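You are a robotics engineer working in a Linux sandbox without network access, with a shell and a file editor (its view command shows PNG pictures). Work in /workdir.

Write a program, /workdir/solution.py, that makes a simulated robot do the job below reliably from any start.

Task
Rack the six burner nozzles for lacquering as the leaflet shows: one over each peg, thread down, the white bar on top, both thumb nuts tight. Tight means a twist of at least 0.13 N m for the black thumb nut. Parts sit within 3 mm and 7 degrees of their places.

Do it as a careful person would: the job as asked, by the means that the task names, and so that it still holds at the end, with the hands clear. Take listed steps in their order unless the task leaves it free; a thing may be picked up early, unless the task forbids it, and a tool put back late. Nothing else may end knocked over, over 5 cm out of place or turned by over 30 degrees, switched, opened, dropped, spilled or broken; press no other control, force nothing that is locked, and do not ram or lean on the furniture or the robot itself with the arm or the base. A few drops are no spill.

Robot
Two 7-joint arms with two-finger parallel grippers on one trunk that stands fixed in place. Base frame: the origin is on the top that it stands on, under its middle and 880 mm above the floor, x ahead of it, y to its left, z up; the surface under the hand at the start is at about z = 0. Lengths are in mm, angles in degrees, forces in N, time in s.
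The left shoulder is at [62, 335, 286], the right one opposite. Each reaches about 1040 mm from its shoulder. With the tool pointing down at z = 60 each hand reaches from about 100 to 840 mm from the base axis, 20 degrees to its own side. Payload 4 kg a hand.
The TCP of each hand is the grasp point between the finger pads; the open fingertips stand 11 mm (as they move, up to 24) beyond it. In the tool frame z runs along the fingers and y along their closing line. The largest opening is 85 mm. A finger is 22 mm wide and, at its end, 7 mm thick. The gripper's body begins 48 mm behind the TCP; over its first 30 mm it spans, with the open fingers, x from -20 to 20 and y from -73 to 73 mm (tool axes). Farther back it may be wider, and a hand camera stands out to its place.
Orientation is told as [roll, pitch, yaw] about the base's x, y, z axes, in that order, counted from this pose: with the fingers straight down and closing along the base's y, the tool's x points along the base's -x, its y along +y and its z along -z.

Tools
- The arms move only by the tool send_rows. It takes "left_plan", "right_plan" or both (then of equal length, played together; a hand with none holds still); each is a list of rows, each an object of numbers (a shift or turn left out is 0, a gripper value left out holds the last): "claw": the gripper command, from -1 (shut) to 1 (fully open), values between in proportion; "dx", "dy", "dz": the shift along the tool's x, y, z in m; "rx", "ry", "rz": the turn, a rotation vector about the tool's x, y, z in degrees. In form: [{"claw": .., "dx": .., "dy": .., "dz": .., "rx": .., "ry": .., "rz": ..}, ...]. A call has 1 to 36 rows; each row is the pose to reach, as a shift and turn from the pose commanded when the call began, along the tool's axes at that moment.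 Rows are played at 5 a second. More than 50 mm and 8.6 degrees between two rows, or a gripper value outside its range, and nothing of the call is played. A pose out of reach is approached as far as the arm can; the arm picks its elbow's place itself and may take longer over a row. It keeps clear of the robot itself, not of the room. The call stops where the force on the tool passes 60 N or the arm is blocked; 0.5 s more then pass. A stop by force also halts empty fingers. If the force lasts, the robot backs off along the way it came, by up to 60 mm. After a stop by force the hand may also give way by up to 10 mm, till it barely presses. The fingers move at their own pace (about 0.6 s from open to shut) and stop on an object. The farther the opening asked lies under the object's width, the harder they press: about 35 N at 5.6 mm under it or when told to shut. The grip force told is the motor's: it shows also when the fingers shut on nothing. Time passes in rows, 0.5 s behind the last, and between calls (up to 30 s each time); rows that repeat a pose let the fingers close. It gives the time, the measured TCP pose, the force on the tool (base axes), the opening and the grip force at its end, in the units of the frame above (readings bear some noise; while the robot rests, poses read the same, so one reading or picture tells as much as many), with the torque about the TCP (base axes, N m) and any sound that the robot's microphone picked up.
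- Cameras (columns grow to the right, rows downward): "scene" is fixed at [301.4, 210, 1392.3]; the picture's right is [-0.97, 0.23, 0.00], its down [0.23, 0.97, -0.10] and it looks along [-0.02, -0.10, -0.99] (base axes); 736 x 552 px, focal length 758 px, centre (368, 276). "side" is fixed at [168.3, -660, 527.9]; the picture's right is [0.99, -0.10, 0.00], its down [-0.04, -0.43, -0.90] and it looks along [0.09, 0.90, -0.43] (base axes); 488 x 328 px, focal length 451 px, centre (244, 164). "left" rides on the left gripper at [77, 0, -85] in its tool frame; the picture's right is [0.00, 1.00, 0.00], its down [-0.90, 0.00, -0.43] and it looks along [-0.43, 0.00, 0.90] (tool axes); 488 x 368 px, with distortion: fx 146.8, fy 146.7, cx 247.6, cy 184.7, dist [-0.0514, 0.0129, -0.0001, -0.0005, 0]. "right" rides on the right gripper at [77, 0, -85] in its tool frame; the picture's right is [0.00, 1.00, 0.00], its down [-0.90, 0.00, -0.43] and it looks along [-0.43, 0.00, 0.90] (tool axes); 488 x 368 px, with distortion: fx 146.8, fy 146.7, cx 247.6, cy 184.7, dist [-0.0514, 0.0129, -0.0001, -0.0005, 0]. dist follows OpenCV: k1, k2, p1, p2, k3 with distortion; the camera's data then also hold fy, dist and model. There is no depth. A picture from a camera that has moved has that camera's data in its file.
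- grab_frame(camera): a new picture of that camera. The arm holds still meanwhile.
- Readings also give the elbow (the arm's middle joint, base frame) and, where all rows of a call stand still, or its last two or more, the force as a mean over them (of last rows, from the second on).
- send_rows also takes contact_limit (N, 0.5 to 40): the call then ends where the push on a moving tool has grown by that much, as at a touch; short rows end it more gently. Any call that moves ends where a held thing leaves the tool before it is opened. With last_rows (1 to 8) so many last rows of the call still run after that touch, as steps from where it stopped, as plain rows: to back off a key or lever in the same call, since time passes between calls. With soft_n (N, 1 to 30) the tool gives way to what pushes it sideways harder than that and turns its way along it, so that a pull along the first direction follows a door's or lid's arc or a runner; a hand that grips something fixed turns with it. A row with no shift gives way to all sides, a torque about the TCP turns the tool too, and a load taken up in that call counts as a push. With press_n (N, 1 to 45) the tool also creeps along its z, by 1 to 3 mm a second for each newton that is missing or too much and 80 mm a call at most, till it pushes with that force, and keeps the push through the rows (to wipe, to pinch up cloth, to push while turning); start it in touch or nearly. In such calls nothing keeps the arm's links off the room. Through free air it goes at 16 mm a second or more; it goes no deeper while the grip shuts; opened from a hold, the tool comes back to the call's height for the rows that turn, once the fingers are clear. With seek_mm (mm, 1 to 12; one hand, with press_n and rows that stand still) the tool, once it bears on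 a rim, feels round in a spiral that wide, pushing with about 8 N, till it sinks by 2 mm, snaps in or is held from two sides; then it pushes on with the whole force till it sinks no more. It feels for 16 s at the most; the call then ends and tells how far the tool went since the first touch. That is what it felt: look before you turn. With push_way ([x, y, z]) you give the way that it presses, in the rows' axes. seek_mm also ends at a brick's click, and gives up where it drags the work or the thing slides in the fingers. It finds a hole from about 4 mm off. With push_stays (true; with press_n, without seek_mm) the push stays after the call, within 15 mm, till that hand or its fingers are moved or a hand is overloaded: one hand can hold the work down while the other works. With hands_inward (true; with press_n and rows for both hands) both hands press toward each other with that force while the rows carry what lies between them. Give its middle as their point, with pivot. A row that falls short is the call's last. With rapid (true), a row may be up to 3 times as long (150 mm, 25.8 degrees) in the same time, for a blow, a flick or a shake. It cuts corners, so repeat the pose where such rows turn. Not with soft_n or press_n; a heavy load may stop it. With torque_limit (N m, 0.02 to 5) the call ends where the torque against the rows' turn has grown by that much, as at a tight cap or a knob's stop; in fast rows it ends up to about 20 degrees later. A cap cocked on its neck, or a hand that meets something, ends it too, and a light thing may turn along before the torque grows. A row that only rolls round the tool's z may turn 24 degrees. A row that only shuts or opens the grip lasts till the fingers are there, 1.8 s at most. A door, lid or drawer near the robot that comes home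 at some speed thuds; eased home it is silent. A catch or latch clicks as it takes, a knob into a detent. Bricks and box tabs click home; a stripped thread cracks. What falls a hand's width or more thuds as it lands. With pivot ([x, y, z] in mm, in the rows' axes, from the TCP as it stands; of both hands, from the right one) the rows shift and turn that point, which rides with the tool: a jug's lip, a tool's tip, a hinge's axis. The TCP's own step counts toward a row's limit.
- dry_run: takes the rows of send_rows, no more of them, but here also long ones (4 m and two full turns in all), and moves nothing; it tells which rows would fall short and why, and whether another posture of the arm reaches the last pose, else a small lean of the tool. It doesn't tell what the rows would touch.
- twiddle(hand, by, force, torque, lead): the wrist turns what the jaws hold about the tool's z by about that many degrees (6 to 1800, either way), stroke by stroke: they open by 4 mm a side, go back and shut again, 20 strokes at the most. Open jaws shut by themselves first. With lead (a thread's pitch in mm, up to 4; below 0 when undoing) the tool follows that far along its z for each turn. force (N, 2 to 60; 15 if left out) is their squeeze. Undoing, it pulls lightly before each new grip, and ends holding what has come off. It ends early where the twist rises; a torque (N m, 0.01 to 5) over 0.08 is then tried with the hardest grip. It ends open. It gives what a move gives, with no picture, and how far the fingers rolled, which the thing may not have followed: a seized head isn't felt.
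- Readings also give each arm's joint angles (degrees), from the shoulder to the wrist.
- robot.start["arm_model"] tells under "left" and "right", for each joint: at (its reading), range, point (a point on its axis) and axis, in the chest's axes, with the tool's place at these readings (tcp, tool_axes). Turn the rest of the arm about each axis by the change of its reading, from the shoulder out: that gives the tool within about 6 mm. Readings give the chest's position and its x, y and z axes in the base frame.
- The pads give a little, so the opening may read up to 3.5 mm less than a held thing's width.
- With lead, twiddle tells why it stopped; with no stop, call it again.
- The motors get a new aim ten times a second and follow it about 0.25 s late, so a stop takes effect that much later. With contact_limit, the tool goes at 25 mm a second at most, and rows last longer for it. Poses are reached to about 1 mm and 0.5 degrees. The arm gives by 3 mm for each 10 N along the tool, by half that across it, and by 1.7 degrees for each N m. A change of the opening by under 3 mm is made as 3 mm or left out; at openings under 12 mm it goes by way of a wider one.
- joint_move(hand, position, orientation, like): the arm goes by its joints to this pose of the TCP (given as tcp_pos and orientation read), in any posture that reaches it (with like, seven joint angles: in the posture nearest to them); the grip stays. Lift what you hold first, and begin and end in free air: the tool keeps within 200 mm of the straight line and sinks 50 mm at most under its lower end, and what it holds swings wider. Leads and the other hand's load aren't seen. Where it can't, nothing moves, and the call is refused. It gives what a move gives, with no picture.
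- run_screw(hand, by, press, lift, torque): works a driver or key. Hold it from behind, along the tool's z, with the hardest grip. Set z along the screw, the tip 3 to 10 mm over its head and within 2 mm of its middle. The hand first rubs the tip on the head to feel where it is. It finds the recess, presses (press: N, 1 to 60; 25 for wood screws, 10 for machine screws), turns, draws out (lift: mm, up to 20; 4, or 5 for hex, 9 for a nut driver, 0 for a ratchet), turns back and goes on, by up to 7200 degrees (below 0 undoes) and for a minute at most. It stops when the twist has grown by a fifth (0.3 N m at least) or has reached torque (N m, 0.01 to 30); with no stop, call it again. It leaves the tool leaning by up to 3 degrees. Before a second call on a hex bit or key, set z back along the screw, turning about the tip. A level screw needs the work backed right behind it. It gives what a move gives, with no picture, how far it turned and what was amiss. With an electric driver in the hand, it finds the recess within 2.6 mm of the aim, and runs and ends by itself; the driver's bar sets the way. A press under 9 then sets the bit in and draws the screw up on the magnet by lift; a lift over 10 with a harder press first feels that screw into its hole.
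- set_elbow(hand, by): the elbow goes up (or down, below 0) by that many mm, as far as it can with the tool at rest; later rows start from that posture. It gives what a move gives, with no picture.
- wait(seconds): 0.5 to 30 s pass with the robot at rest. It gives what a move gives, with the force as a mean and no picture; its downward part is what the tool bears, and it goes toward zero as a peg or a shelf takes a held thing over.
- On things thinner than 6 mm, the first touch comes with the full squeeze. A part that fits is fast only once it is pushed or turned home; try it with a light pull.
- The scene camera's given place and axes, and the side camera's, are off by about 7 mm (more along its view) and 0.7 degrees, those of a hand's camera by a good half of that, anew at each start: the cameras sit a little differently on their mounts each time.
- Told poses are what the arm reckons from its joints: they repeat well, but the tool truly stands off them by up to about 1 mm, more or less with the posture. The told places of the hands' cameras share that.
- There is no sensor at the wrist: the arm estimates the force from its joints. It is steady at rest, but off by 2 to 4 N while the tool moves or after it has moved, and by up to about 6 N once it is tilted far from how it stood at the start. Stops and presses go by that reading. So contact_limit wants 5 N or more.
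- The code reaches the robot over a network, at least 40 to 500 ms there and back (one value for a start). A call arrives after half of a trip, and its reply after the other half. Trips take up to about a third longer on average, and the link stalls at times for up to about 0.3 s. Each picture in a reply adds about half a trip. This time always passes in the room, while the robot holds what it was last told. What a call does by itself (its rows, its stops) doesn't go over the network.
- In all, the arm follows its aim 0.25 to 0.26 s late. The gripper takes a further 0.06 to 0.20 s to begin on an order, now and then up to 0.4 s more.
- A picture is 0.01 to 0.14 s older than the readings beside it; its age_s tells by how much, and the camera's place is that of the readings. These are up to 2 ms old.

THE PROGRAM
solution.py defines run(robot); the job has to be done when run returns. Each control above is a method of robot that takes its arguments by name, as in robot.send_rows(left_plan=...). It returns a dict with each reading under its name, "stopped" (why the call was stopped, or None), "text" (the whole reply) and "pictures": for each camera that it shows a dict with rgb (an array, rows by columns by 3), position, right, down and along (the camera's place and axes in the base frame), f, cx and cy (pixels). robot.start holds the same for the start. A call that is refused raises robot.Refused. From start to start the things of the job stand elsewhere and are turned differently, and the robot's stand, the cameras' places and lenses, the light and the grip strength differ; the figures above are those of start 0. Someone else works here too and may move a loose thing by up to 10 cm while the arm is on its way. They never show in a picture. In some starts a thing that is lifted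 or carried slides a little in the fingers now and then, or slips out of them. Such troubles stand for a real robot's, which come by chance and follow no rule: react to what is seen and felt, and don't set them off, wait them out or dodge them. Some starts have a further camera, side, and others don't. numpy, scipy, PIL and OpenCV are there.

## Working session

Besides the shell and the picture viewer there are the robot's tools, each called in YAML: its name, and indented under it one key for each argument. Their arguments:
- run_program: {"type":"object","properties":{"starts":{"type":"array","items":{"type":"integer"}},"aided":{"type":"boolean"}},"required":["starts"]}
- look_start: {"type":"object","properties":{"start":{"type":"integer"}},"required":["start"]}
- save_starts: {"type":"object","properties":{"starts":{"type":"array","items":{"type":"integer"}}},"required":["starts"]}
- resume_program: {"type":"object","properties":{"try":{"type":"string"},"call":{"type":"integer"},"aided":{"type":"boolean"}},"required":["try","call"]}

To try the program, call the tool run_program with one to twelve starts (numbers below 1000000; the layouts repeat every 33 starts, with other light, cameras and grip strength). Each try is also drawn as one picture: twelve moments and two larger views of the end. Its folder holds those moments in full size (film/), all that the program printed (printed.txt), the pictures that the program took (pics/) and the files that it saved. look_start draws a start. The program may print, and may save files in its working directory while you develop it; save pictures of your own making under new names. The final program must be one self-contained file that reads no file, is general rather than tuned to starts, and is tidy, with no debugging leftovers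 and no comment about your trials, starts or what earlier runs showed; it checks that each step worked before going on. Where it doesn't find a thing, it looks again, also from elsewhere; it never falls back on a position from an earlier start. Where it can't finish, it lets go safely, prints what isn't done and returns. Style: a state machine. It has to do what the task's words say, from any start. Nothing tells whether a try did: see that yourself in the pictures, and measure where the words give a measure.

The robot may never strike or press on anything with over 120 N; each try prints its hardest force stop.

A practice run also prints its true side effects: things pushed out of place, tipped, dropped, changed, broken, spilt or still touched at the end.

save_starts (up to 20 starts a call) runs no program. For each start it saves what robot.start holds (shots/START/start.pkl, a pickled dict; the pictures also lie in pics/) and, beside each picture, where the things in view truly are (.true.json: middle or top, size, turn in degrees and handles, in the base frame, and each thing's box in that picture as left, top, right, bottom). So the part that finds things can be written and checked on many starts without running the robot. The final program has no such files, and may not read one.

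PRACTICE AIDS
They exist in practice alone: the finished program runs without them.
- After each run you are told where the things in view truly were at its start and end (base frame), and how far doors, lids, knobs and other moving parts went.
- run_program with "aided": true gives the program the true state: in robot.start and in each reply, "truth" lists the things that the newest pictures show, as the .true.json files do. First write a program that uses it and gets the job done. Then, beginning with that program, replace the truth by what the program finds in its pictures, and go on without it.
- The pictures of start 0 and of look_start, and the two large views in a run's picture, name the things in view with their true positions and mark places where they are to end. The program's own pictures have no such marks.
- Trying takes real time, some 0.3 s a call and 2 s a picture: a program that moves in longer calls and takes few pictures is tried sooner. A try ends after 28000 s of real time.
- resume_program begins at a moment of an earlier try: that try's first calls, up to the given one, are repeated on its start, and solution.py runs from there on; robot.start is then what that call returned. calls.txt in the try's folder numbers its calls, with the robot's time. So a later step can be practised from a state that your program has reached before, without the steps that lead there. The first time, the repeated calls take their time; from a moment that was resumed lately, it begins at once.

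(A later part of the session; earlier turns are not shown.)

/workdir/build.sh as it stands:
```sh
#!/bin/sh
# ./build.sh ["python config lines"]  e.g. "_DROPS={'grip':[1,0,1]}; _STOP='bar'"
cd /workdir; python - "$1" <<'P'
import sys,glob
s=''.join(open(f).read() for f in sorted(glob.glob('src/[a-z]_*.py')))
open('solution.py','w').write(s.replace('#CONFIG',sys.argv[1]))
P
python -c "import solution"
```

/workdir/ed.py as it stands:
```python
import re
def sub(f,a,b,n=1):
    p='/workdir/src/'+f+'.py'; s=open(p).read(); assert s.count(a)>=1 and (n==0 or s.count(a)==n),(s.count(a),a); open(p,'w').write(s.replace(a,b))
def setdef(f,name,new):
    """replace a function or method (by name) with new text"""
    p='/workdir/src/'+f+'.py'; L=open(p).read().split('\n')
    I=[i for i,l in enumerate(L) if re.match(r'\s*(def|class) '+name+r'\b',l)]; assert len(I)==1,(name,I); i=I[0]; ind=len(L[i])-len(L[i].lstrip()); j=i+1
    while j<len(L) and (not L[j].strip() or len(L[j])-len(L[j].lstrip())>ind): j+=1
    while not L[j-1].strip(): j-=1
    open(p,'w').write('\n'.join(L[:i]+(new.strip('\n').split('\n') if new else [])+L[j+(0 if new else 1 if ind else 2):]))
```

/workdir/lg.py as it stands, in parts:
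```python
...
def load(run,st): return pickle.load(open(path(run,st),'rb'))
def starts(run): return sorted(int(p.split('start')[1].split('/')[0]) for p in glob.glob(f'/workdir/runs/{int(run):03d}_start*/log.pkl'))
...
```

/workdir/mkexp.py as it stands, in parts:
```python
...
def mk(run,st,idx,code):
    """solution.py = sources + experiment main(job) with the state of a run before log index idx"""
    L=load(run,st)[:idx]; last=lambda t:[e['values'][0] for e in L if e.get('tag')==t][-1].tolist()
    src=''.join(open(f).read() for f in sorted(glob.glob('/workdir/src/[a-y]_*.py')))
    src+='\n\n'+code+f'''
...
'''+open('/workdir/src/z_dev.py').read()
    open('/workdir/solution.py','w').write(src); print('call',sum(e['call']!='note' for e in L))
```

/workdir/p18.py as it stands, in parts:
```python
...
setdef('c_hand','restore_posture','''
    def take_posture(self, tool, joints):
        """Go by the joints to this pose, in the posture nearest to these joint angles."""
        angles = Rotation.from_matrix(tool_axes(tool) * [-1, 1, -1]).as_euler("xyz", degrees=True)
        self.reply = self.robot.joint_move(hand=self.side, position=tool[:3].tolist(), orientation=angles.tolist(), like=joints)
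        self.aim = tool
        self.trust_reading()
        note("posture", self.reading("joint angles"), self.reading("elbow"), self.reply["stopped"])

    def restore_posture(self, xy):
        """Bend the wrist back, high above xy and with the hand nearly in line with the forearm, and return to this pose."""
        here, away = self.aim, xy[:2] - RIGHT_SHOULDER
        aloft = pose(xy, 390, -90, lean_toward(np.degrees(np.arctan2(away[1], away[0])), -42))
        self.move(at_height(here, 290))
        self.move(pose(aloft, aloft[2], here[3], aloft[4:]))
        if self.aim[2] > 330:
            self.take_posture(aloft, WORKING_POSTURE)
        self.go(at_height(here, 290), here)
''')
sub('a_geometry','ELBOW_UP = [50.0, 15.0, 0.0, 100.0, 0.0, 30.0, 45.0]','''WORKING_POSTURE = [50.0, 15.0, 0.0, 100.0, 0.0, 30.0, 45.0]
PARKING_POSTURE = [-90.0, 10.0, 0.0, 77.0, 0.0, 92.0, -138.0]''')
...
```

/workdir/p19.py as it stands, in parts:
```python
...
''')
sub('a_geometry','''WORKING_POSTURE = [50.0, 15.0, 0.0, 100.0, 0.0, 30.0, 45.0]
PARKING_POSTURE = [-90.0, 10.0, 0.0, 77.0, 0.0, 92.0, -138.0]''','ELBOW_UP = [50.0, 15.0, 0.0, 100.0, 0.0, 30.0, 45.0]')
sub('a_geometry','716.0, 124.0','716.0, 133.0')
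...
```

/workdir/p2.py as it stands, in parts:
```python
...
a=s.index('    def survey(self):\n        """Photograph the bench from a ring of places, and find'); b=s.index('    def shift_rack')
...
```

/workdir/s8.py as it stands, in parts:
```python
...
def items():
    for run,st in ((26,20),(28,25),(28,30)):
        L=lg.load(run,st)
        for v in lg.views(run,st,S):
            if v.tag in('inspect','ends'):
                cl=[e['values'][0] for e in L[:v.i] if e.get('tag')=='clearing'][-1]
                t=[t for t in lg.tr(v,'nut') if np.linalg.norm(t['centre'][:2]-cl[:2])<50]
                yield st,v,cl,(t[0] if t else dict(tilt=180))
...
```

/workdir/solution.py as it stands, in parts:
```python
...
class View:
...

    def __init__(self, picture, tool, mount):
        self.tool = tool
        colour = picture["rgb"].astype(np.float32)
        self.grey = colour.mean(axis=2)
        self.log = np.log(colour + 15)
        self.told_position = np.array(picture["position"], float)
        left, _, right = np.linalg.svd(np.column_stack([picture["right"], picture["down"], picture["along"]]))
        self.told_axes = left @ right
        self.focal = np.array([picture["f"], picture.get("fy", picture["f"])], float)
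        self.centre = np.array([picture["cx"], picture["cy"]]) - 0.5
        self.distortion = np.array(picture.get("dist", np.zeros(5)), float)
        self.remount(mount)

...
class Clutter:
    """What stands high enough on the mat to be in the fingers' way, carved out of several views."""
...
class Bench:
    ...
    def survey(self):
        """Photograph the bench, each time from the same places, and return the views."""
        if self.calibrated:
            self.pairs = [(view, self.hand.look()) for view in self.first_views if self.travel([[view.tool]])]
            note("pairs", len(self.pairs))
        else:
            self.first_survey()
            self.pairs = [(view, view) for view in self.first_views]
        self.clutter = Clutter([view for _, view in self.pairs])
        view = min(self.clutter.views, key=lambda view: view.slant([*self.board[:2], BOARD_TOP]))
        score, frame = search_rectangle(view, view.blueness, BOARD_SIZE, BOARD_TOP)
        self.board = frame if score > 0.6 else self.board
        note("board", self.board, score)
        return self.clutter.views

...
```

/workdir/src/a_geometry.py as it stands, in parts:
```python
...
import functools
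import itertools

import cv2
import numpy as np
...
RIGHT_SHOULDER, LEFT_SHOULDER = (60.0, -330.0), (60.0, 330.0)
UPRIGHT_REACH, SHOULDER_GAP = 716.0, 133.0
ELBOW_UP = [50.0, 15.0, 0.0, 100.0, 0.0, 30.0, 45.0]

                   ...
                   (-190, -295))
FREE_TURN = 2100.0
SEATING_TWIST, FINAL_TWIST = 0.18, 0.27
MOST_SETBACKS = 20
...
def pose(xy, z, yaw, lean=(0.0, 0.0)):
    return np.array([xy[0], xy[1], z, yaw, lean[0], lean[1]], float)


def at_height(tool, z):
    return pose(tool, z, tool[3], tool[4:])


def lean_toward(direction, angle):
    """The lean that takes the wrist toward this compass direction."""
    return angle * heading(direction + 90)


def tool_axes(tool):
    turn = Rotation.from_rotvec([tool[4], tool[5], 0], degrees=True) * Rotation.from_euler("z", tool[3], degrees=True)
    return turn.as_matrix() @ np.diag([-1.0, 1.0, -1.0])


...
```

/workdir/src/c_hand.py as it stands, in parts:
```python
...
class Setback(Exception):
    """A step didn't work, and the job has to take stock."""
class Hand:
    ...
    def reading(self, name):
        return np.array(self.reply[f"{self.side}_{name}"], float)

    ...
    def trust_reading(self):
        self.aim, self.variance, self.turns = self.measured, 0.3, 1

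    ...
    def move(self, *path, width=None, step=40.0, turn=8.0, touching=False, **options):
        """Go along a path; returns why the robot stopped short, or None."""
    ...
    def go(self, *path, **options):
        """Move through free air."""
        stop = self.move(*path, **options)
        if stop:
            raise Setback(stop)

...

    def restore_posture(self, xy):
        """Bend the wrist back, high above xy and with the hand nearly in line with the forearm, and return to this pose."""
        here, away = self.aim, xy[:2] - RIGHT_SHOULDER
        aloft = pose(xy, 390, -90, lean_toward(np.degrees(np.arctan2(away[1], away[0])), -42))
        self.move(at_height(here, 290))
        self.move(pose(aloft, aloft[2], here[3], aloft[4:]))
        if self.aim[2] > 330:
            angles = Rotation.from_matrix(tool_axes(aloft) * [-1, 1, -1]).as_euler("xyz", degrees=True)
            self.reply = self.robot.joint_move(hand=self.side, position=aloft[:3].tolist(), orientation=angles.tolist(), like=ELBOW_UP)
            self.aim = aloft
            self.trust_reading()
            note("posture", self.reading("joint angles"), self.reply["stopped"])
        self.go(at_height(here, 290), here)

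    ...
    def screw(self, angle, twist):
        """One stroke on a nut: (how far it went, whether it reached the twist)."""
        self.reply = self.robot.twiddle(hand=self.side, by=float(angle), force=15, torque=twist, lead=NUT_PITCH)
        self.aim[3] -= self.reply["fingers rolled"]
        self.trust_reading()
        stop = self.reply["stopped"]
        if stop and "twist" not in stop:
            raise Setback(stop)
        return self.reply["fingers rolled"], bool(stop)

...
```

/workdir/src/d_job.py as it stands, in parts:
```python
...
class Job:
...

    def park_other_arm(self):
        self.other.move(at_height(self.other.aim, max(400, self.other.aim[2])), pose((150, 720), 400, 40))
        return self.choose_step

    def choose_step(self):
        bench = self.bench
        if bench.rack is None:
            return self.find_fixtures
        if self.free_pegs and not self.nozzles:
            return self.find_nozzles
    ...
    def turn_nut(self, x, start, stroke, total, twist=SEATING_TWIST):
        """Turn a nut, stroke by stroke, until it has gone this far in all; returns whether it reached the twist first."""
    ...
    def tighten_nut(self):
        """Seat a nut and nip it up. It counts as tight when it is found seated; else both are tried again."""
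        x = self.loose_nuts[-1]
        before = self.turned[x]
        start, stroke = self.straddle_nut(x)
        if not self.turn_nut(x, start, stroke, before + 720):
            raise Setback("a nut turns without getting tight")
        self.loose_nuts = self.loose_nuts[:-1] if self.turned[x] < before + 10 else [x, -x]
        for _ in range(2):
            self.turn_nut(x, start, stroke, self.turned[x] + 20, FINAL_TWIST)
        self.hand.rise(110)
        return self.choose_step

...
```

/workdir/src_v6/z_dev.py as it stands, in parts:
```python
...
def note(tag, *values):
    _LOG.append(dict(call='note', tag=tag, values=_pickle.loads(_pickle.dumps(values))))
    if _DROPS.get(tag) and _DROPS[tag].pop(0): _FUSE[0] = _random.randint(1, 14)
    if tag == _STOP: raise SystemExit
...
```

run_program:
  starts: [51]
  aided: true

```text
start 51: the program ran to its end; ended at 94 s after 192 calls; force stops 0; side effects: none; picture: runs/041_start51/film.png
truly, at the start (base frame, mm): steel lacquering rack middle [178.0, 289.0, 33.0], turned -76.0 degrees; burner nozzle middle [284.0, 186.0, 17.0], turned -83.0 degrees; burner nozzle middle [293.0, 165.0, 17.0], turned -84.0 degrees; burner nozzle middle [279.0, 262.0, 17.0], turned 32.0 degrees; burner nozzle middle [295.0, 130.0, 17.0], turned -170.0 degrees; burner nozzle middle [331.0, 271.0, 17.0], turned 114.0 degrees; burner nozzle middle [415.0, 185.0, 17.0], turned 149.0 degrees; white keeper bar middle [334.0, 346.0, 23.0], turned 6.0 degrees; black thumb nut middle [284.0, 394.0, 17.0], turned 96.0 degrees; black thumb nut middle [373.0, 403.0, 17.0], turned 96.0 degrees; cleaner lid middle [333.0, 582.0, 223.0], turned -84.0 degrees; ultrasonic cleaner middle [333.0, 582.0, 105.0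], turned -84.0 degrees; domed cap middle [342.0, 44.0, 26.0], turned -84.0 degrees; domed cap middle [345.0, 14.0, 25.0], turned -84.0 degrees; domed cap middle [347.0, -22.0, 25.0], turned -84.0 degrees; air chamber middle [380.0, 71.0, 21.0], turned -117.0 degrees
truly, at the end (base frame, mm): steel lacquering rack middle [178.0, 289.0, 33.0], turned -76.0 degrees; burner nozzle middle [284.0, 186.0, 17.0], turned -83.0 degrees; burner nozzle middle [293.0, 165.0, 17.0], turned -84.0 degrees; burner nozzle middle [279.0, 262.0, 17.0], turned 32.0 degrees; burner nozzle middle [295.0, 130.0, 17.0], turned -170.0 degrees; burner nozzle middle [331.0, 271.0, 17.0], turned 114.0 degrees; burner nozzle middle [415.0, 185.0, 17.0], turned 149.0 degrees; white keeper bar middle [334.0, 346.0, 23.0], turned 6.0 degrees; black thumb nut middle [284.0, 394.0, 17.0], turned 96.0 degrees; black thumb nut middle [373.0, 403.0, 17.0], turned 96.0 degrees; domed cap middle [325.0, 205.0, 15.0], turned -165.0 degrees; air chamber middle [356.0, 229.0, 21.0], turned -76.0 degrees; nozzle rack parts board middle [332.0, 370.0, 10.0], turned 6.0 degrees; air chamber middle [361.0, 191.0, 21.0], turned -156.0 degrees; threaded pipe nipple middle [215.0, 162.0, 6.0], turned -67.0 degrees; air chamber middle [335.0, 165.0, 15.0], turned -165.0 degrees
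None [174.  407.9 683. ] [-30.5  18.3  67.6] 188 198 192 198 200
(150, 720) [120.  408.9 694.9] [-49.   13.1  37.8] 188 192 192 192 190
(150, 720) [ 95.2 411.  697. ] [-62.5  11.8  18.9] 188 192 192 196 190
(110, 660) [ 64. 350. 706.] [-62.7   2.4  20.1] 188 192 192 196 190
(110, 650) [ 59.  340.  706.8] [-62.2   0.9  19.7] 188 192 192 196 190
(90, 640) [  7.8 335.1 702.8] [-4.8 -7.8 71.6] 188 192 192 190 190
(20, 650) [ 75.9 342.1 706. ] [  5.    1.2 106.6] 188 192 192 190 190
Not done: 6 peg(s) without a nozzle, the bar is not on, 2 nut(s) not on, 2 nut(s) not tight
```

```bash
cd /workdir && cat > p20.py <<'E'
from ed import *
D='d_job'
setdef('c_hand','restore_posture','''
    def take_posture(self, tool, joints):
        """Go by the joints to this pose, in the posture nearest to these joint angles."""
        angles = Rotation.from_matrix(tool_axes(tool) * [-1, 1, -1]).as_euler("xyz", degrees=True)
        self.reply = self.robot.joint_move(hand=self.side, position=tool[:3].tolist(), orientation=angles.tolist(), like=joints)
        self.aim = tool
        self.trust_reading()
        note("posture", self.side, self.reading("joint angles"), self.reading("elbow"), self.reply["stopped"])

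    def restore_posture(self, xy):
        """Bend the wrist back, high above xy and with the hand nearly in line with the forearm, and return to this pose."""
        here, away = self.aim, xy[:2] - RIGHT_SHOULDER
        aloft = pose(xy, 390, -90, lean_toward(np.degrees(np.arctan2(away[1], away[0])), -42))
        self.move(at_height(here, 290))
        self.move(pose(aloft, aloft[2], here[3], aloft[4:]))
        if self.aim[2] > 330:
            self.take_posture(aloft, WORKING_POSTURE)
        self.go(at_height(here, 290), here)
''')
sub('a_geometry','ELBOW_UP = [50.0, 15.0, 0.0, 100.0, 0.0, 30.0, 45.0]','''WORKING_POSTURE = [50.0, 15.0, 0.0, 100.0, 0.0, 30.0, 45.0]
PARKING_POSTURE = [-58.0, 12.0, 25.0, 77.0, -4.0, 92.0, -135.0]''')
sub('a_geometry','716.0, 133.0','716.0, 130.0')
setdef(D,'park_other_arm','''
    def park_other_arm(self):
        """Put the left hand out to its side, with its elbow drawn back from the work."""
        other = self.other
        other.go(at_height(other.aim, max(400, other.aim[2])), pose((150, 720), 400, 40))
        if other.reading("elbow")[0] > LEFT_SHOULDER[0] + 70:
            other.take_posture(other.aim, PARKING_POSTURE)
        return self.choose_step
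''')
sub('c_hand','''        if stop and "twist" not in stop:
            raise Setback(stop)
''','''        slipped = re.search(r"at about ([\\d.]+) N m", stop or "")
        if stop and "twist" not in stop and not (slipped and float(slipped[1]) >= LEAST_TWIST):
            raise Setback(stop)
''')
sub('c_hand','"""One stroke on a nut: (how far it went, whether it reached the twist)."""','"""One stroke on a nut: (how far it went, whether it reached the twist or the fingers slipped on a tight nut)."""')
sub('a_geometry','import itertools\n','import itertools\nimport re\n')
sub('a_geometry','''FREE_TURN = 2100.0
SEATING_TWIST, FINAL_TWIST = 0.18, 0.27''','''FREE_TURN, MOST_TURN = 2100.0, 3600.0
LEAST_TWIST, SEATING_TWIST, FINAL_TWIST = 0.15, 0.175, 0.27''')
sub(D,'''        if not self.turn_nut(x, start, stroke, before + 720):
''','''        if not self.turn_nut(x, start, stroke, min(before + 720, MOST_TURN)):
''')
sub(D,'self.turned[x] < before + 10 else','self.turned[x] < before + 15 else')
E
python p20.py; ./build.sh
python - <<'E'
import lg,collections
C=collections.Counter()
for r in (21,27,28,36,39):
    for st in lg.starts(r):
        for e in lg.load(r,st):
            if e['call']=='twiddle': C[e['kw'].get('torque'),e['stopped'],e.get('heard')]+=1
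for k,v in C.items(): print(v,k)
E
```

```text
514 (0.2, None, None)
62 (0.2, 'the twist at the wrist rose to the torque asked for', None)
162 (0.27, 'the twist at the wrist rose to the torque asked for', None)
167 (0.27, None, None)
927 (0.18, None, None)
102 (0.18, 'the twist at the wrist rose to the torque asked for', None)
1 (0.18, 'it turns too hard, or the strokes slip, at about 0.17 N m', None)
```

```bash
cd /workdir && python - <<'E'
from ed import *
sub('d_job','''        self.clutter = Clutter([view for _, view in self.pairs])
''','''        if len(self.pairs) < 3:
            raise Setback("the hand can't get to the places to look from")
        self.clutter = Clutter([view for _, view in self.pairs])
''')
E
cat > final.py <<'E'
import glob,re,ast
s=''.join(open(f).read() for f in sorted(glob.glob('/workdir/src/[a-y]_*.py')))
s=re.sub(r'(?m)^\s+note\(.*\)\n',lambda m:'\n'*(m.group().count('\n')-1),s).rstrip()+'\n'
assert 'note(' not in s
t=ast.parse(s); open('/workdir/solution.py','w').write(s)
loads={n.id for n in ast.walk(t) if isinstance(n,ast.Name) and isinstance(n.ctx,ast.Load)}|{n.attr for n in ast.walk(t) if isinstance(n,ast.Attribute) and isinstance(n.ctx,ast.Load)}
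for n in ast.walk(t):
    if isinstance(n,ast.FunctionDef):
        if n.name not in loads and n.name not in('run','__init__'): print('unused def',n.name)
        L={x.id for x in ast.walk(n) if isinstance(x,ast.Name) and isinstance(x.ctx,ast.Load)}
        for v in {x.id for x in ast.walk(n) if isinstance(x,ast.Name) and isinstance(x.ctx,ast.Store)}|{a.arg for a in n.args.args}:
            if v not in L and v not in('_','self'): print('unused',n.name,v)
    if isinstance(n,ast.Name) and n.id.isupper() and n.id not in loads: print('unused const',n.id)
    if isinstance(n,ast.Attribute) and n.attr not in loads: print('unused attr',n.attr)
for i,l in enumerate(s.split('\n')):
    if len(l)>125: print(i+1,len(l),l.strip())
print(s.count('\n'),'lines')
E
python final.py; python mkcfg.py "nz:39,51,50,45,49 all:34,35,37,38,55"
```

```text
unused pick_bar score
unused pick_bar excess
unused const STUD_TOP
443 126 found = new.sample(points, new.likeness(part))[0] * np.maximum(ramp(change, 0.04, 0.2) * (1 - alike / 3), vacated)
450 128 """Where the outline of a lying part best covers a patch of a plan: (score, index of its middle, turn from the plan's x)."""
654 128 self.reply = self.robot.joint_move(hand=self.side, position=tool[:3].tolist(), orientation=angles.tolist(), like=joints)
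864 126 if all(np.linalg.norm(grip[:2] - other[:2]) > 7 or abs(wrap(grip[2] - other[2], 180)) > 20 for other, _ in grips):
910 137 hit = hit | (box_distance(local, 0, np.divide(PLATE_SIZE, 2)) < 3) | (box_distance(local, (PLATE_GRIP, 0), (11, 46)) < 0)
916 127 frames = [self.rack + change for change in itertools.product(range(-40, 61, 4), range(-100, 21, 4), range(-24, 25, 4))]
928 133 goal = tool_for([*corner, part.length / 2 + 2], frame[2] + (180 if frame[2] < -120 else -180), tilt - part.tumble, FINGER_CORNER)
1152 131 if score > 0.7 and box_distance(to_frame(bench.rack, xy), 0, (60, 4)) > 0 and not count_near(xy, self.tried_lying):
1200 138 goals = [tips_on([*xy, turned], 12 * (part is BAR), self.tilt) + aslant for turned in wrist_yaws(yaw, 360) + wrist_yaws(yaw, 180)]
1210 128 touch = bench.hover([tool_for([*xy, BAR_THICKNESS], facing_right(self.lying)[2], 0, FINGER_TIP)], 110, "the bar", 0)
1484 lines
[([206.0, 79.0], 'nz'), ([178.0, 289.0], 'nz'), ([177.0, 341.0], 'nz'), ([204.0, 83.0], 'nz'), ([275.0, 173.0], 'nz'), ([225.0, 141.0], 'all'), ([231.0, 144.0], 'all'), ([246.0, 36.0], 'all'), ([219.0, 168.0], 'all'), ([214.0, 164.0], 'all')]
```

run_program:
  starts: [39,51,50,45,49,34,35,37,38,55]
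  aided: true

```text
start 39: the program ran to its end; ended at 8 s after 25 calls; force stops 0; side effects: none; picture: runs/042_start39/film.png
truly, at the start (base frame, mm): steel lacquering rack middle [206.0, 79.0, 33.0], turned -90.0 degrees; burner nozzle middle [110.0, 59.0, 17.0], turned 12.0 degrees; burner nozzle middle [277.0, 45.0, 17.0], turned -35.0 degrees; burner nozzle middle [430.0, -164.0, 17.0], turned 17.0 degrees; burner nozzle middle [447.0, -80.0, 17.0], turned -179.0 degrees; burner nozzle middle [338.0, 37.0, 17.0], turned 74.0 degrees; burner nozzle middle [284.0, -40.0, 17.0], turned 0.0 degrees; white keeper bar middle [362.0, 102.0, 23.0], turned -1.0 degrees; black thumb nut middle [318.0, 156.0, 17.0], turned 89.0 degrees; black thumb nut middle [408.0, 155.0, 17.0], turned 89.0 degrees; cleaner lid middle [388.0, 337.0, 223.0], turned -91.0 degrees; ultrasonic cleaner middle [388.0, 337.0, 105.0], turned -91.0 degrees; ultrasonic cleaner plug middle [686.0, 374.0, 170.0], turned -91.0 degrees; lid middle [370.0, 542.0, 164.0], turned -91.0 degrees; cleaner timer middle [290.0, 266.0, 61.0], turned to 0.0 degrees (shut 0.0, open 270.0); air chamber middle [371.0, -54.0, 21.0], turned -163.0 degrees
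truly, at the end (base frame, mm): steel lacquering rack middle [206.0, 79.0, 33.0], turned -90.0 degrees; burner nozzle middle [110.0, 59.0, 17.0], turned 12.0 degrees; burner nozzle middle [277.0, 45.0, 17.0], turned -35.0 degrees; burner nozzle middle [430.0, -164.0, 17.0], turned 17.0 degrees; burner nozzle middle [447.0, -80.0, 17.0], turned -179.0 degrees; burner nozzle middle [338.0, 37.0, 17.0], turned 74.0 degrees; burner nozzle middle [284.0, -40.0, 17.0], turned 0.0 degrees; white keeper bar middle [362.0, 102.0, 23.0], turned -1.0 degrees; black thumb nut middle [318.0, 156.0, 17.0], turned 89.0 degrees; black thumb nut middle [408.0, 155.0, 17.0], turned 89.0 degrees; lid middle [370.0, 542.0, 164.0], turned -91.0 degrees; air chamber middle [371.0, -54.0, 21.0], turned -163.0 degrees; air chamber middle [376.0, -96.0, 21.0], turned 1.0 degrees; air chamber middle [371.0, -16.0, 21.0], turned -83.0 degrees; air chamber middle [378.0, -133.0, 21.0], turned -36.0 degrees; air chamber middle [343.0, -77.0, 15.0], turned -171.0 degrees
truly, parts that move: cleaner timer turns from 0 (shut) to 270 (open) degrees: 0 at the start, 0 to 0 on the way, 0 at the end
park_other_arm: a pose was out of reach
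regroup: 1.0047058823529413 is not a number from -1 to 1
regroup: 1.0047058823529413 is not a number from -1 to 1
regroup: 1.0047058823529413 is not a number from -1 to 1
regroup: 1.0047058823529413 is not a number from -1 to 1
regroup: 1.0047058823529413 is not a number from -1 to 1
regroup: 1.0047058823529413 is not a number from -1 to 1
regroup: 1.0047058823529413 is not a number from -1 to 1
regroup: 1.0047058823529413 is not a number from -1 to 1
regroup: 1.0047058823529413 is not a number from -1 to 1
regroup: 1.0047058823529413 is not a number from -1 to 1
regroup: 1.0047058823529413 is not a number from -1 to 1
regroup: 1.0047058823529413 is not a number from -1 to 1
regroup: 1.0047058823529413 is not a number from -1 to 1
regroup: 1.0047058823529413 is not a number from -1 to 1
regroup: 1.0047058823529413 is not a number from -1 to 1
regroup: 1.0047058823529413 is not a number from -1 to 1
regroup: 1.0047058823529413 is not a number from -1 to 1
regroup: 1.0047058823529413 is not a number from -1 to 1
regroup: 1.0047058823529413 is not a number from -1 to 1
regroup: 1.0047058823529413 is not a number from -1 to 1
regroup: 1.0047058823529413 is not a number from -1 to 1
Not done: 6 peg(s) without a nozzle, the bar is not on, 2 nut(s) not on, 2 nut(s) not tight

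start 51: the program ran to its end; ended at 3198 s after 4954 calls; force stops 0; side effects: none; picture: runs/042_start51/film.png
truly, at the start (base frame, mm): steel lacquering rack middle [178.0, 289.0, 33.0], turned -76.0 degrees; burner nozzle middle [284.0, 186.0, 17.0], turned -83.0 degrees; burner nozzle middle [293.0, 165.0, 17.0], turned -84.0 degrees; burner nozzle middle [279.0, 262.0, 17.0], turned 32.0 degrees; burner nozzle middle [295.0, 130.0, 17.0], turned -170.0 degrees; burner nozzle middle [331.0, 271.0, 17.0], turned 114.0 degrees; burner nozzle middle [415.0, 185.0, 17.0], turned 149.0 degrees; white keeper bar middle [334.0, 346.0, 23.0], turned 6.0 degrees; black thumb nut middle [284.0, 394.0, 17.0], turned 96.0 degrees; black thumb nut middle [373.0, 403.0, 17.0], turned 96.0 degrees; cleaner lid middle [333.0, 582.0, 223.0], turned -84.0 degrees; ultrasonic cleaner middle [333.0, 582.0, 105.0], turned -84.0 degrees; domed cap middle [342.0, 44.0, 26.0], turned -84.0 degrees; domed cap middle [345.0, 14.0, 25.0], turned -84.0 degrees; domed cap middle [347.0, -22.0, 25.0], turned -84.0 degrees; air chamber middle [380.0, 71.0, 21.0], turned -117.0 degrees
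truly, at the end (base frame, mm): steel lacquering rack middle [192.0, 290.0, 33.0], turned -91.0 degrees; burner nozzle middle [193.0, 301.0, 28.0], turned -145.0 degrees; burner nozzle middle [193.0, 323.0, 28.0], turned 114.0 degrees; burner nozzle middle [192.0, 235.0, 28.0], turned 17.0 degrees; burner nozzle middle [192.0, 279.0, 28.0], turned -126.0 degrees; burner nozzle middle [192.0, 257.0, 28.0], turned 41.0 degrees; burner nozzle middle [350.0, 195.0, 50.0], turned 176.0 degrees; white keeper bar middle [370.0, 397.0, 13.0], turned 6.0 degrees; black thumb nut middle [328.0, 415.0, 17.0], turned -137.0 degrees; black thumb nut middle [440.0, 427.0, 17.0], turned 50.0 degrees; nozzle rack parts board middle [367.0, 384.0, 10.0], turned 10.0 degrees; air chamber middle [356.0, 229.0, 21.0], turned -76.0 degrees; cleaner lid middle [331.0, 590.0, 223.0], turned -86.0 degrees; cleaner timer middle [242.0, 506.0, 61.0], turned to 0.0 degrees (shut 0.0, open 270.0); air chamber middle [361.0, 192.0, 21.0], turned -155.0 degrees; domed cap middle [321.0, 205.0, 15.0], turned 25.0 degrees
truly, parts that move: cleaner timer turns from 0 (shut) to 270 (open) degrees: 0 at the start, 0 to 0 on the way, 0 at the end
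place_nozzle: the held thing left the tool (injected)
pick_nozzle: the held thing left the tool (injected)
place_nozzle: the held thing left the tool (injected)
fetch_stray: the held thing left the tool
drag_stray: the fingers couldn't take a fallen nozzle
drag_stray: the fingers couldn't take a fallen nozzle
drag_stray: the fingers couldn't take a fallen nozzle
drag_stray: the fingers couldn't take a fallen nozzle
drag_stray: the fingers couldn't take a fallen nozzle
drag_stray: the fingers couldn't take a fallen nozzle
drag_stray: the fingers couldn't take a fallen nozzle
drag_stray: the fingers couldn't take a fallen nozzle
drag_stray: the fingers couldn't take a fallen nozzle
drag_stray: the fingers couldn't take a fallen nozzle
drag_stray: the fingers couldn't take a fallen nozzle
fetch_stray: a pose was out of reach
check_rack: a pose was out of reach
fetch_stray: the held thing left the tool
drag_stray: the fingers couldn't take a fallen nozzle
drag_stray: the fingers couldn't take a fallen nozzle
drag_stray: the fingers couldn't take a fallen nozzle
Not done: 1 peg(s) without a nozzle, the bar is not on, 2 nut(s) not on, 2 nut(s) not tight

start 50: the program ran to its end; ended at 1148 s after 1097 calls; force stops 0; side effects: none; picture: runs/042_start50/film.png
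truly, at the start (base frame, mm): steel lacquering rack middle [177.0, 341.0, 33.0], turned -81.0 degrees; burner nozzle middle [331.0, 319.0, 17.0], turned 101.0 degrees; burner nozzle middle [296.0, 297.0, 17.0], turned 156.0 degrees; burner nozzle middle [266.0, 250.0, 17.0], turned -60.0 degrees; burner nozzle middle [421.0, 269.0, 17.0], turned -67.0 degrees; burner nozzle middle [258.0, 298.0, 17.0], turned -149.0 degrees; burner nozzle middle [288.0, 213.0, 17.0], turned 148.0 degrees; white keeper bar middle [340.0, 387.0, 23.0], turned 9.0 degrees; black thumb nut middle [287.0, 433.0, 17.0], turned 99.0 degrees; black thumb nut middle [376.0, 447.0, 17.0], turned 99.0 degrees; cleaner lid middle [308.0, 623.0, 223.0], turned -79.0 degrees; ultrasonic cleaner plug middle [593.0, 719.0, 170.0], turned -79.0 degrees; ultrasonic cleaner middle [308.0, 623.0, 105.0], turned -79.0 degrees; ultrasonic cleaner cord middle [508.0, 706.0, 30.0]; lid middle [249.0, 821.0, 164.0], turned -79.0 degrees; cleaner timer middle [226.0, 534.0, 61.0], turned to 0.0 degrees (shut 0.0, open 270.0)
truly, at the end (base frame, mm): steel lacquering rack middle [190.0, 292.0, 33.0], turned -96.0 degrees; burner nozzle middle [192.0, 303.0, 28.0], turned 101.0 degrees; burner nozzle middle [189.0, 281.0, 28.0], turned 155.0 degrees; burner nozzle middle [186.0, 259.0, 28.0], turned -47.0 degrees; burner nozzle middle [197.0, 347.0, 28.0], turned 80.0 degrees; burner nozzle middle [185.0, 237.0, 28.0], turned -166.0 degrees; burner nozzle middle [194.0, 325.0, 28.0], turned 148.0 degrees; white keeper bar middle [340.0, 387.0, 23.0], turned 9.0 degrees; black thumb nut middle [287.0, 433.0, 17.0], turned 99.0 degrees; black thumb nut middle [376.0, 447.0, 17.0], turned 99.0 degrees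; air chamber middle [362.0, 274.0, 21.0], turned -71.0 degrees; air chamber middle [370.0, 237.0, 21.0], turned -151.0 degrees; domed cap middle [333.0, 247.0, 15.0], turned -160.0 degrees; air chamber middle [347.0, 209.0, 15.0], turned -160.0 degrees; air chamber middle [383.0, 197.0, 21.0], turned 13.0 degrees; nozzle rack parts board middle [336.0, 412.0, 10.0], turned 9.0 degrees
truly, parts that move: cleaner timer turns from 0 (shut) to 270 (open) degrees: 0 at the start, 0 to 0 on the way, 0 at the end; clamp lever turns from 0 (shut) to 90 (open) degrees: 0 at the start, 0 to 0 on the way, 0 at the end
place_nozzle: the nozzle left the fingers
pick_nozzle: the held thing left the tool
check_rack: the held thing left the tool (injected)
place_nozzle: the held thing left the tool (injected)
fetch_stray: the held thing left the tool

start 45: the program ran to its end; ended at 1131 s after 1473 calls; force stops 0; side effects: none; picture: runs/042_start45/film.png
truly, at the start (base frame, mm): steel lacquering rack middle [204.0, 83.0, 33.0], turned -100.0 degrees; burner nozzle middle [268.0, 17.0, 17.0], turned 55.0 degrees; burner nozzle middle [429.0, -183.0, 17.0], turned 117.0 degrees; burner nozzle middle [279.0, -43.0, 17.0], turned 7.0 degrees; burner nozzle middle [400.0, 24.0, 17.0], turned 174.0 degrees; burner nozzle middle [434.0, -107.0, 17.0], turned -90.0 degrees; burner nozzle middle [309.0, -151.0, 17.0], turned -102.0 degrees; white keeper bar middle [369.0, 84.0, 23.0], turned -4.0 degrees; black thumb nut middle [328.0, 140.0, 17.0], turned 86.0 degrees; black thumb nut middle [418.0, 134.0, 17.0], turned 86.0 degrees; cleaner lid middle [407.0, 317.0, 223.0], turned -94.0 degrees; 17 mm spanner middle [647.0, -104.0, 408.0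], turned 163.0 degrees; ultrasonic cleaner middle [407.0, 317.0, 105.0], turned -94.0 degrees; cleaner timer middle [306.0, 251.0, 61.0], turned to 0.0 degrees (shut 0.0, open 270.0); nozzle rack parts board middle [371.0, 109.0, 10.0], turned -4.0 degrees; nozzle rack leaflet middle [571.0, -90.0, 115.0], turned -97.0 degrees
truly, at the end (base frame, mm): steel lacquering rack middle [205.0, 83.0, 33.0], turned -99.0 degrees; burner nozzle middle [196.0, 28.0, 28.0], turned 55.0 degrees; burner nozzle middle [361.0, -94.0, 39.0], turned 131.0 degrees; burner nozzle middle [211.0, 115.0, 28.0], turned 101.0 degrees; burner nozzle middle [200.0, 50.0, 28.0], turned 175.0 degrees; burner nozzle middle [204.0, 72.0, 28.0], turned -90.0 degrees; burner nozzle middle [207.0, 93.0, 28.0], turned -104.0 degrees; white keeper bar middle [369.0, 84.0, 23.0], turned -4.0 degrees; black thumb nut middle [328.0, 140.0, 17.0], turned 86.0 degrees; black thumb nut middle [418.0, 134.0, 17.0], turned 86.0 degrees; threaded pipe nipple middle [221.0, -77.0, 6.0], turned -76.0 degrees; threaded pipe nipple middle [178.0, -92.0, 6.0], turned -80.0 degrees; threaded pipe nipple middle [229.0, -91.0, 6.0], turned -84.0 degrees; threaded pipe nipple middle [183.0, -104.0, 6.0], turned -81.0 degrees; threaded pipe nipple middle [232.0, -104.0, 6.0], turned -84.0 degrees; threaded pipe nipple middle [188.0, -116.0, 6.0], turned -81.0 degrees
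truly, parts that move: cleaner timer turns from 0 (shut) to 270 (open) degrees: 0 at the start, 0 to 0 on the way, 0 at the end
place_nozzle: the held thing left the tool (injected)
pick_nozzle: the held thing left the tool (injected)
place_nozzle: the held thing left the tool (injected)
inspect_stray: a fallen nozzle couldn't be stood up
drag_stray: the fingers couldn't take a fallen nozzle
find_stray: a nozzle is missing
find_stray: a nozzle is missing
find_stray: a nozzle is missing
find_stray: a nozzle is missing
find_stray: a nozzle is missing
find_stray: a nozzle is missing
find_stray: a nozzle is missing
find_stray: a nozzle is missing
find_stray: a nozzle is missing
find_stray: a nozzle is missing
find_stray: a nozzle is missing
find_stray: a nozzle is missing
find_stray: a nozzle is missing
find_stray: a nozzle is missing
find_stray: a nozzle is missing
find_stray: a nozzle is missing
Not done: 1 peg(s) without a nozzle, the bar is not on, 2 nut(s) not on, 2 nut(s) not tight

start 49: the program ran to its end; ended at 721 s after 495 calls; force stops 0; side effects: none; picture: runs/042_start49/film.png
truly, at the start (base frame, mm): steel lacquering rack middle [275.0, 173.0, 33.0], turned -98.0 degrees; burner nozzle middle [487.0, -89.0, 17.0], turned 177.0 degrees; burner nozzle middle [481.0, 48.0, 17.0], turned -118.0 degrees; burner nozzle middle [336.0, 117.0, 17.0], turned -17.0 degrees; burner nozzle middle [188.0, 67.0, 17.0], turned -19.0 degrees; burner nozzle middle [344.0, -49.0, 17.0], turned -98.0 degrees; burner nozzle middle [459.0, -29.0, 17.0], turned -103.0 degrees; white keeper bar middle [420.0, 173.0, 23.0], turned -8.0 degrees; black thumb nut middle [383.0, 231.0, 17.0], turned 82.0 degrees; black thumb nut middle [472.0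, 219.0, 17.0], turned 82.0 degrees; cleaner lid middle [474.0, 403.0, 223.0], turned -98.0 degrees; ultrasonic cleaner middle [474.0, 403.0, 105.0], turned -98.0 degrees; cleaner timer middle [368.0, 344.0, 61.0], turned to 0.0 degrees (shut 0.0, open 270.0); air chamber middle [410.0, -26.0, 21.0], turned -6.0 degrees; air chamber middle [411.0, 16.0, 21.0], turned -170.0 degrees; air chamber middle [408.0, -62.0, 21.0], turned -43.0 degrees
truly, at the end (base frame, mm): 
truly, parts that move: cleaner timer turns from 0 (shut) to 270 (open) degrees: 0 at the start, 0 to 0 on the way, 0 at the end
pick_nozzle: the held thing left the tool (injected)
place_nozzle: the held thing left the tool (injected)
place_nozzle: the held thing left the tool (injected)

start 34: the program ran to its end; ended at 680 s after 605 calls; force stops 0; side effects: none; picture: runs/042_start34/film.png
truly, at the start (base frame, mm): steel lacquering rack middle [225.0, 141.0, 33.0], turned -77.0 degrees; burner nozzle middle [468.0, 48.0, 17.0], turned 103.0 degrees; burner nozzle middle [376.0, 104.0, 17.0], turned -87.0 degrees; burner nozzle middle [330.0, 16.0, 17.0], turned -78.0 degrees; burner nozzle middle [456.0, 85.0, 17.0], turned 130.0 degrees; burner nozzle middle [310.0, 82.0, 17.0], turned -143.0 degrees; burner nozzle middle [222.0, 8.0, 17.0], turned -157.0 degrees; white keeper bar middle [387.0, 173.0, 23.0], turned 17.0 degrees; black thumb nut middle [329.0, 211.0, 17.0], turned 107.0 degrees; black thumb nut middle [415.0, 237.0, 17.0], turned 107.0 degrees; cleaner lid middle [361.0, 418.0, 223.0], turned -80.0 degrees; ultrasonic cleaner middle [361.0, 418.0, 105.0], turned -80.0 degrees; lid middle [305.0, 616.0, 164.0], turned -80.0 degrees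; air chamber middle [433.0, -9.0, 21.0], turned 12.0 degrees; air chamber middle [420.0, 31.0, 21.0], turned -152.0 degrees; air chamber middle [442.0, -45.0, 21.0], turned -25.0 degrees
truly, at the end (base frame, mm): steel lacquering rack middle [224.0, 139.0, 33.0], turned -77.0 degrees; burner nozzle middle [216.0, 172.0, 28.0], turned 103.0 degrees; burner nozzle middle [211.0, 193.0, 28.0], turned -44.0 degrees; burner nozzle middle [226.0, 128.0, 28.0], turned -77.0 degrees; burner nozzle middle [221.0, 151.0, 28.0], turned 130.0 degrees; burner nozzle middle [236.0, 86.0, 28.0], turned -143.0 degrees; burner nozzle middle [232.0, 107.0, 28.0], turned -157.0 degrees; white keeper bar middle [223.0, 139.0, 49.0], turned 103.0 degrees; black thumb nut middle [242.0, 63.0, 66.0], turned 98.0 degrees; black thumb nut middle [206.0, 215.0, 66.0], turned -5.0 degrees; cleaner timer middle [279.0, 329.0, 61.0], turned to 0.0 degrees (shut 0.0, open 270.0); wire basket middle [194.0, 346.0, 47.0], turned -80.0 degrees; nozzle rack parts board middle [381.0, 198.0, 10.0], turned 17.0 degrees; threaded pipe nipple middle [277.0, -10.0, 6.0], turned -62.0 degrees; ultrasonic cleaner middle [361.0, 418.0, 105.0], turned -80.0 degrees; domed cap middle [383.0, 38.0, 15.0], turned -160.0 degrees
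truly, parts that move: cleaner timer turns from 0 (shut) to 270 (open) degrees: 0 at the start, 0 to 0 on the way, 0 at the end
pick_nozzle: the held thing left the tool (injected)
place_bar: the held thing left the tool (injected)
place_nut: the held thing left the tool (injected)

start 35: the program ran to its end; ended at 871 s after 749 calls; force stops 0; side effects: none; picture: runs/042_start35/film.png
truly, at the start (base frame, mm): steel lacquering rack middle [231.0, 144.0, 33.0], turned -92.0 degrees; burner nozzle middle [438.0, 41.0, 17.0], turned -37.0 degrees; burner nozzle middle [168.0, 28.0, 17.0], turned -177.0 degrees; burner nozzle middle [171.0, 103.0, 17.0], turned -65.0 degrees; burner nozzle middle [300.0, 83.0, 17.0], turned 157.0 degrees; burner nozzle middle [446.0, -17.0, 17.0], turned -83.0 degrees; burner nozzle middle [319.0, -60.0, 17.0], turned -93.0 degrees; white keeper bar middle [376.0, 156.0, 23.0], turned -8.0 degrees; black thumb nut middle [339.0, 214.0, 17.0], turned 82.0 degrees; black thumb nut middle [428.0, 202.0, 17.0], turned 82.0 degrees; cleaner lid middle [415.0, 403.0, 223.0], turned -92.0 degrees; lid middle [402.0, 608.0, 164.0], turned -92.0 degrees; nozzle rack leaflet middle [585.0, -7.0, 115.0], turned -90.0 degrees; 17 mm spanner middle [667.0, -11.0, 408.0], turned 165.0 degrees; ultrasonic cleaner middle [415.0, 403.0, 105.0], turned -92.0 degrees; ultrasonic cleaner plug middle [715.0, 432.0, 170.0], turned -92.0 degrees
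truly, at the end (base frame, mm): steel lacquering rack middle [231.0, 144.0, 33.0], turned -92.0 degrees; burner nozzle middle [232.0, 155.0, 28.0], turned -37.0 degrees; burner nozzle middle [233.0, 199.0, 28.0], turned -114.0 degrees; burner nozzle middle [229.0, 88.0, 28.0], turned -65.0 degrees; burner nozzle middle [231.0, 111.0, 28.0], turned 156.0 degrees; burner nozzle middle [232.0, 177.0, 28.0], turned -83.0 degrees; burner nozzle middle [231.0, 133.0, 28.0], turned -93.0 degrees; white keeper bar middle [231.0, 144.0, 49.0], turned -92.0 degrees; black thumb nut middle [229.0, 66.0, 66.0], turned 88.0 degrees; black thumb nut middle [234.0, 222.0, 66.0], turned -172.0 degrees; cleaner timer middle [316.0, 334.0, 61.0], turned to 0.0 degrees (shut 0.0, open 270.0); wire basket middle [236.0, 369.0, 47.0], turned -92.0 degrees; nozzle rack parts board middle [379.0, 181.0, 10.0], turned -8.0 degrees; threaded pipe nipple middle [241.0, 3.0, 6.0], turned -75.0 degrees; air chamber middle [391.0, 50.0, 21.0], turned -84.0 degrees; domed cap middle [363.0, 22.0, 15.0], turned 0.0 degrees
truly, parts that move: cleaner timer turns from 0 (shut) to 270 (open) degrees: 0 at the start, 0 to 0 on the way, 0 at the end
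place_nozzle: the held thing left the tool (injected)
pick_bar: the held thing left the tool (injected)
place_nut: the held thing left the tool (injected)
drag_stray: the fingers couldn't take a fallen nut

start 37: the program ran to its end; ended at 830 s after 803 calls; force stops 0; side effects: none; picture: runs/042_start37/film.png
truly, at the start (base frame, mm): steel lacquering rack middle [246.0, 36.0, 33.0], turned -89.0 degrees; burner nozzle middle [373.0, -18.0, 17.0], turned 22.0 degrees; burner nozzle middle [457.0, -38.0, 17.0], turned 152.0 degrees; burner nozzle middle [450.0, -72.0, 17.0], turned -87.0 degrees; burner nozzle middle [324.0, -129.0, 17.0], turned -96.0 degrees; burner nozzle middle [330.0, -168.0, 17.0], turned -100.0 degrees; burner nozzle middle [444.0, -120.0, 17.0], turned -105.0 degrees; white keeper bar middle [406.0, 37.0, 23.0], turned -10.0 degrees; black thumb nut middle [370.0, 97.0, 17.0], turned 80.0 degrees; black thumb nut middle [459.0, 81.0, 17.0], turned 80.0 degrees; cleaner lid middle [476.0, 279.0, 223.0], turned -100.0 degrees; nozzle rack leaflet middle [599.0, -125.0, 115.0], turned -102.0 degrees; cleaner timer middle [369.0, 224.0, 61.0], turned to 0.0 degrees (shut 0.0, open 270.0); ultrasonic cleaner middle [476.0, 279.0, 105.0], turned -100.0 degrees; 17 mm spanner middle [672.0, -164.0, 408.0], turned 157.0 degrees; air chamber middle [394.0, -183.0, 21.0], turned -45.0 degrees
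truly, at the end (base frame, mm): steel lacquering rack middle [246.0, 37.0, 33.0], turned -89.0 degrees; burner nozzle middle [247.0, -18.0, 28.0], turned 22.0 degrees; burner nozzle middle [246.0, 25.0, 28.0], turned 152.0 degrees; burner nozzle middle [245.0, 47.0, 28.0], turned -86.0 degrees; burner nozzle middle [245.0, 92.0, 28.0], turned -1.0 degrees; burner nozzle middle [246.0, 3.0, 28.0], turned -99.0 degrees; burner nozzle middle [245.0, 69.0, 28.0], turned -105.0 degrees; white keeper bar middle [246.0, 36.0, 49.0], turned 91.0 degrees; black thumb nut middle [247.0, -41.0, 66.0], turned 78.0 degrees; black thumb nut middle [245.0, 115.0, 66.0], turned 40.0 degrees; cleaner timer middle [369.0, 224.0, 61.0], turned to 0.0 degrees (shut 0.0, open 270.0); wire basket middle [295.0, 269.0, 47.0], turned -100.0 degrees; nozzle rack parts board middle [404.0, 58.0, 10.0], turned -10.0 degrees; threaded pipe nipple middle [251.0, -94.0, 6.0], turned -82.0 degrees; threaded pipe nipple middle [207.0, -104.0, 6.0], turned -86.0 degrees; threaded pipe nipple middle [257.0, -109.0, 6.0], turned -90.0 degrees
truly, parts that move: cleaner timer turns from 0 (shut) to 270 (open) degrees: 0 at the start, 0 to 0 on the way, 0 at the end
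place_nozzle: the held thing left the tool (injected)
place_bar: the held thing left the tool (injected)
place_nut: the held thing left the tool (injected)
pick_nut: a nut is no longer where it was seen
pick_nut: a nut is no longer where it was seen
pick_nut: a nut is no longer where it was seen
pick_nut: a nut is no longer where it was seen
pick_nut: a nut is no longer where it was seen
pick_nut: a nut is no longer where it was seen
pick_nut: a nut is no longer where it was seen
pick_nut: a nut is no longer where it was seen
pick_nut: a nut is no longer where it was seen

start 38: the program ran to its end; ended at 369 s after 372 calls; force stops 0; side effects: none; picture: runs/042_start38/film.png
truly, at the start (base frame, mm): steel lacquering rack middle [219.0, 168.0, 33.0], turned -88.0 degrees; burner nozzle middle [159.0, 139.0, 17.0], turned -123.0 degrees; burner nozzle middle [159.0, 86.0, 17.0], turned -147.0 degrees; burner nozzle middle [401.0, 133.0, 17.0], turned -93.0 degrees; burner nozzle middle [295.0, 57.0, 17.0], turned 14.0 degrees; burner nozzle middle [302.0, 107.0, 17.0], turned 31.0 degrees; burner nozzle middle [158.0, 177.0, 17.0], turned -104.0 degrees; white keeper bar middle [370.0, 202.0, 23.0], turned 2.0 degrees; black thumb nut middle [324.0, 254.0, 17.0], turned 92.0 degrees; black thumb nut middle [414.0, 256.0, 17.0], turned 92.0 degrees; lid middle [361.0, 642.0, 164.0], turned -88.0 degrees; cleaner lid middle [386.0, 437.0, 223.0], turned -88.0 degrees; air chamber middle [384.0, 84.0, 21.0], turned -80.0 degrees; air chamber middle [386.0, 46.0, 21.0], turned -160.0 degrees; air chamber middle [392.0, 4.0, 21.0], turned 4.0 degrees; domed cap middle [350.0, 63.0, 15.0], turned -169.0 degrees
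truly, at the end (base frame, mm): steel lacquering rack middle [219.0, 167.0, 33.0], turned -88.0 degrees; burner nozzle middle [220.0, 134.0, 28.0], turned -127.0 degrees; burner nozzle middle [219.0, 156.0, 28.0], turned -147.0 degrees; burner nozzle middle [217.0, 222.0, 28.0], turned -92.0 degrees; burner nozzle middle [218.0, 200.0, 28.0], turned 14.0 degrees; burner nozzle middle [219.0, 178.0, 28.0], turned 31.0 degrees; burner nozzle middle [220.0, 112.0, 28.0], turned -105.0 degrees; white keeper bar middle [219.0, 166.0, 49.0], turned 92.0 degrees; black thumb nut middle [221.0, 89.0, 66.0], turned 89.0 degrees; black thumb nut middle [217.0, 245.0, 66.0], turned 93.0 degrees; cleaner timer middle [291.0, 363.0, 61.0], turned to 0.0 degrees (shut 0.0, open 270.0); wire basket middle [210.0, 392.0, 47.0], turned -88.0 degrees; nozzle rack parts board middle [369.0, 227.0, 10.0], turned 2.0 degrees; threaded pipe nipple middle [237.0, 27.0, 6.0], turned -71.0 degrees; domed cap middle [350.0, 62.0, 15.0], turned -169.0 degrees; air chamber middle [384.0, 84.0, 21.0], turned -80.0 degrees
truly, parts that move: cleaner timer turns from 0 (shut) to 270 (open) degrees: 0 at the start, 0 to 0 on the way, 0 at the end
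place_nozzle: the held thing left the tool (injected)
place_bar: the held thing left the tool (injected)
place_nut: the held thing left the tool (injected)
pick_nut: a nut is no longer where it was seen

start 55: the program ran to its end; ended at 2344 s after 2675 calls; force stops 0; side effects: tube was pushed out of place; nipple was pushed out of place; nipple was pushed out of place; collar was pushed out of place; nipple was pushed out of place; nipple was pushed out of place; picture: runs/042_start55/film.png
truly, at the start (base frame, mm): steel lacquering rack middle [214.0, 164.0, 33.0], turned -86.0 degrees; burner nozzle middle [333.0, 123.0, 17.0], turned -105.0 degrees; burner nozzle middle [465.0, 123.0, 17.0], turned -48.0 degrees; burner nozzle middle [185.0, 44.0, 17.0], turned 83.0 degrees; burner nozzle middle [287.0, 76.0, 17.0], turned -116.0 degrees; burner nozzle middle [152.0, 103.0, 17.0], turned -45.0 degrees; burner nozzle middle [276.0, 116.0, 17.0], turned 137.0 degrees; white keeper bar middle [364.0, 189.0, 23.0], turned 3.0 degrees; black thumb nut middle [317.0, 240.0, 17.0], turned 93.0 degrees; black thumb nut middle [406.0, 244.0, 17.0], turned 93.0 degrees; cleaner lid middle [372.0, 439.0, 223.0], turned -86.0 degrees; ultrasonic cleaner middle [372.0, 439.0, 105.0], turned -86.0 degrees; lid middle [339.0, 642.0, 164.0], turned -86.0 degrees; air chamber middle [392.0, 6.0, 21.0], turned 6.0 degrees; ultrasonic cleaner plug middle [667.0, 497.0, 170.0], turned -86.0 degrees; air chamber middle [384.0, 48.0, 21.0], turned -158.0 degrees
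truly, at the end (base frame, mm): 
truly, parts that move: cleaner timer turns from 0 (shut) to 270 (open) degrees: 0 at the start, 0 to 0 on the way, 0 at the end
place_nozzle: the held thing left the tool (injected)
pick_bar: the held thing left the tool (injected)
place_nut: the held thing left the tool (injected)
drag_stray: the fingers couldn't take a fallen nut
pick_nut: a nut is no longer where it was seen
drag_stray: the fingers couldn't take a fallen nut
place_nut: the nut didn't go on
place_nut: the nut didn't go on
drag_stray: the fingers couldn't take a fallen nut
drag_stray: the fingers couldn't take a fallen nut
drag_stray: the fingers couldn't take a fallen nut
drag_stray: the fingers couldn't take a fallen nut
drag_stray: the fingers couldn't take a fallen nut
drag_stray: the fingers couldn't take a fallen nut
drag_stray: the fingers couldn't take a fallen nut
drag_stray: the fingers couldn't take a fallen nut
drag_stray: the fingers couldn't take a fallen nut
drag_stray: the fingers couldn't take a fallen nut
drag_stray: the fingers couldn't take a fallen nut
drag_stray: the fingers couldn't take a fallen nut
drag_stray: the fingers couldn't take a fallen nut
Not done: 1 nut(s) not on, 2 nut(s) not tight
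```

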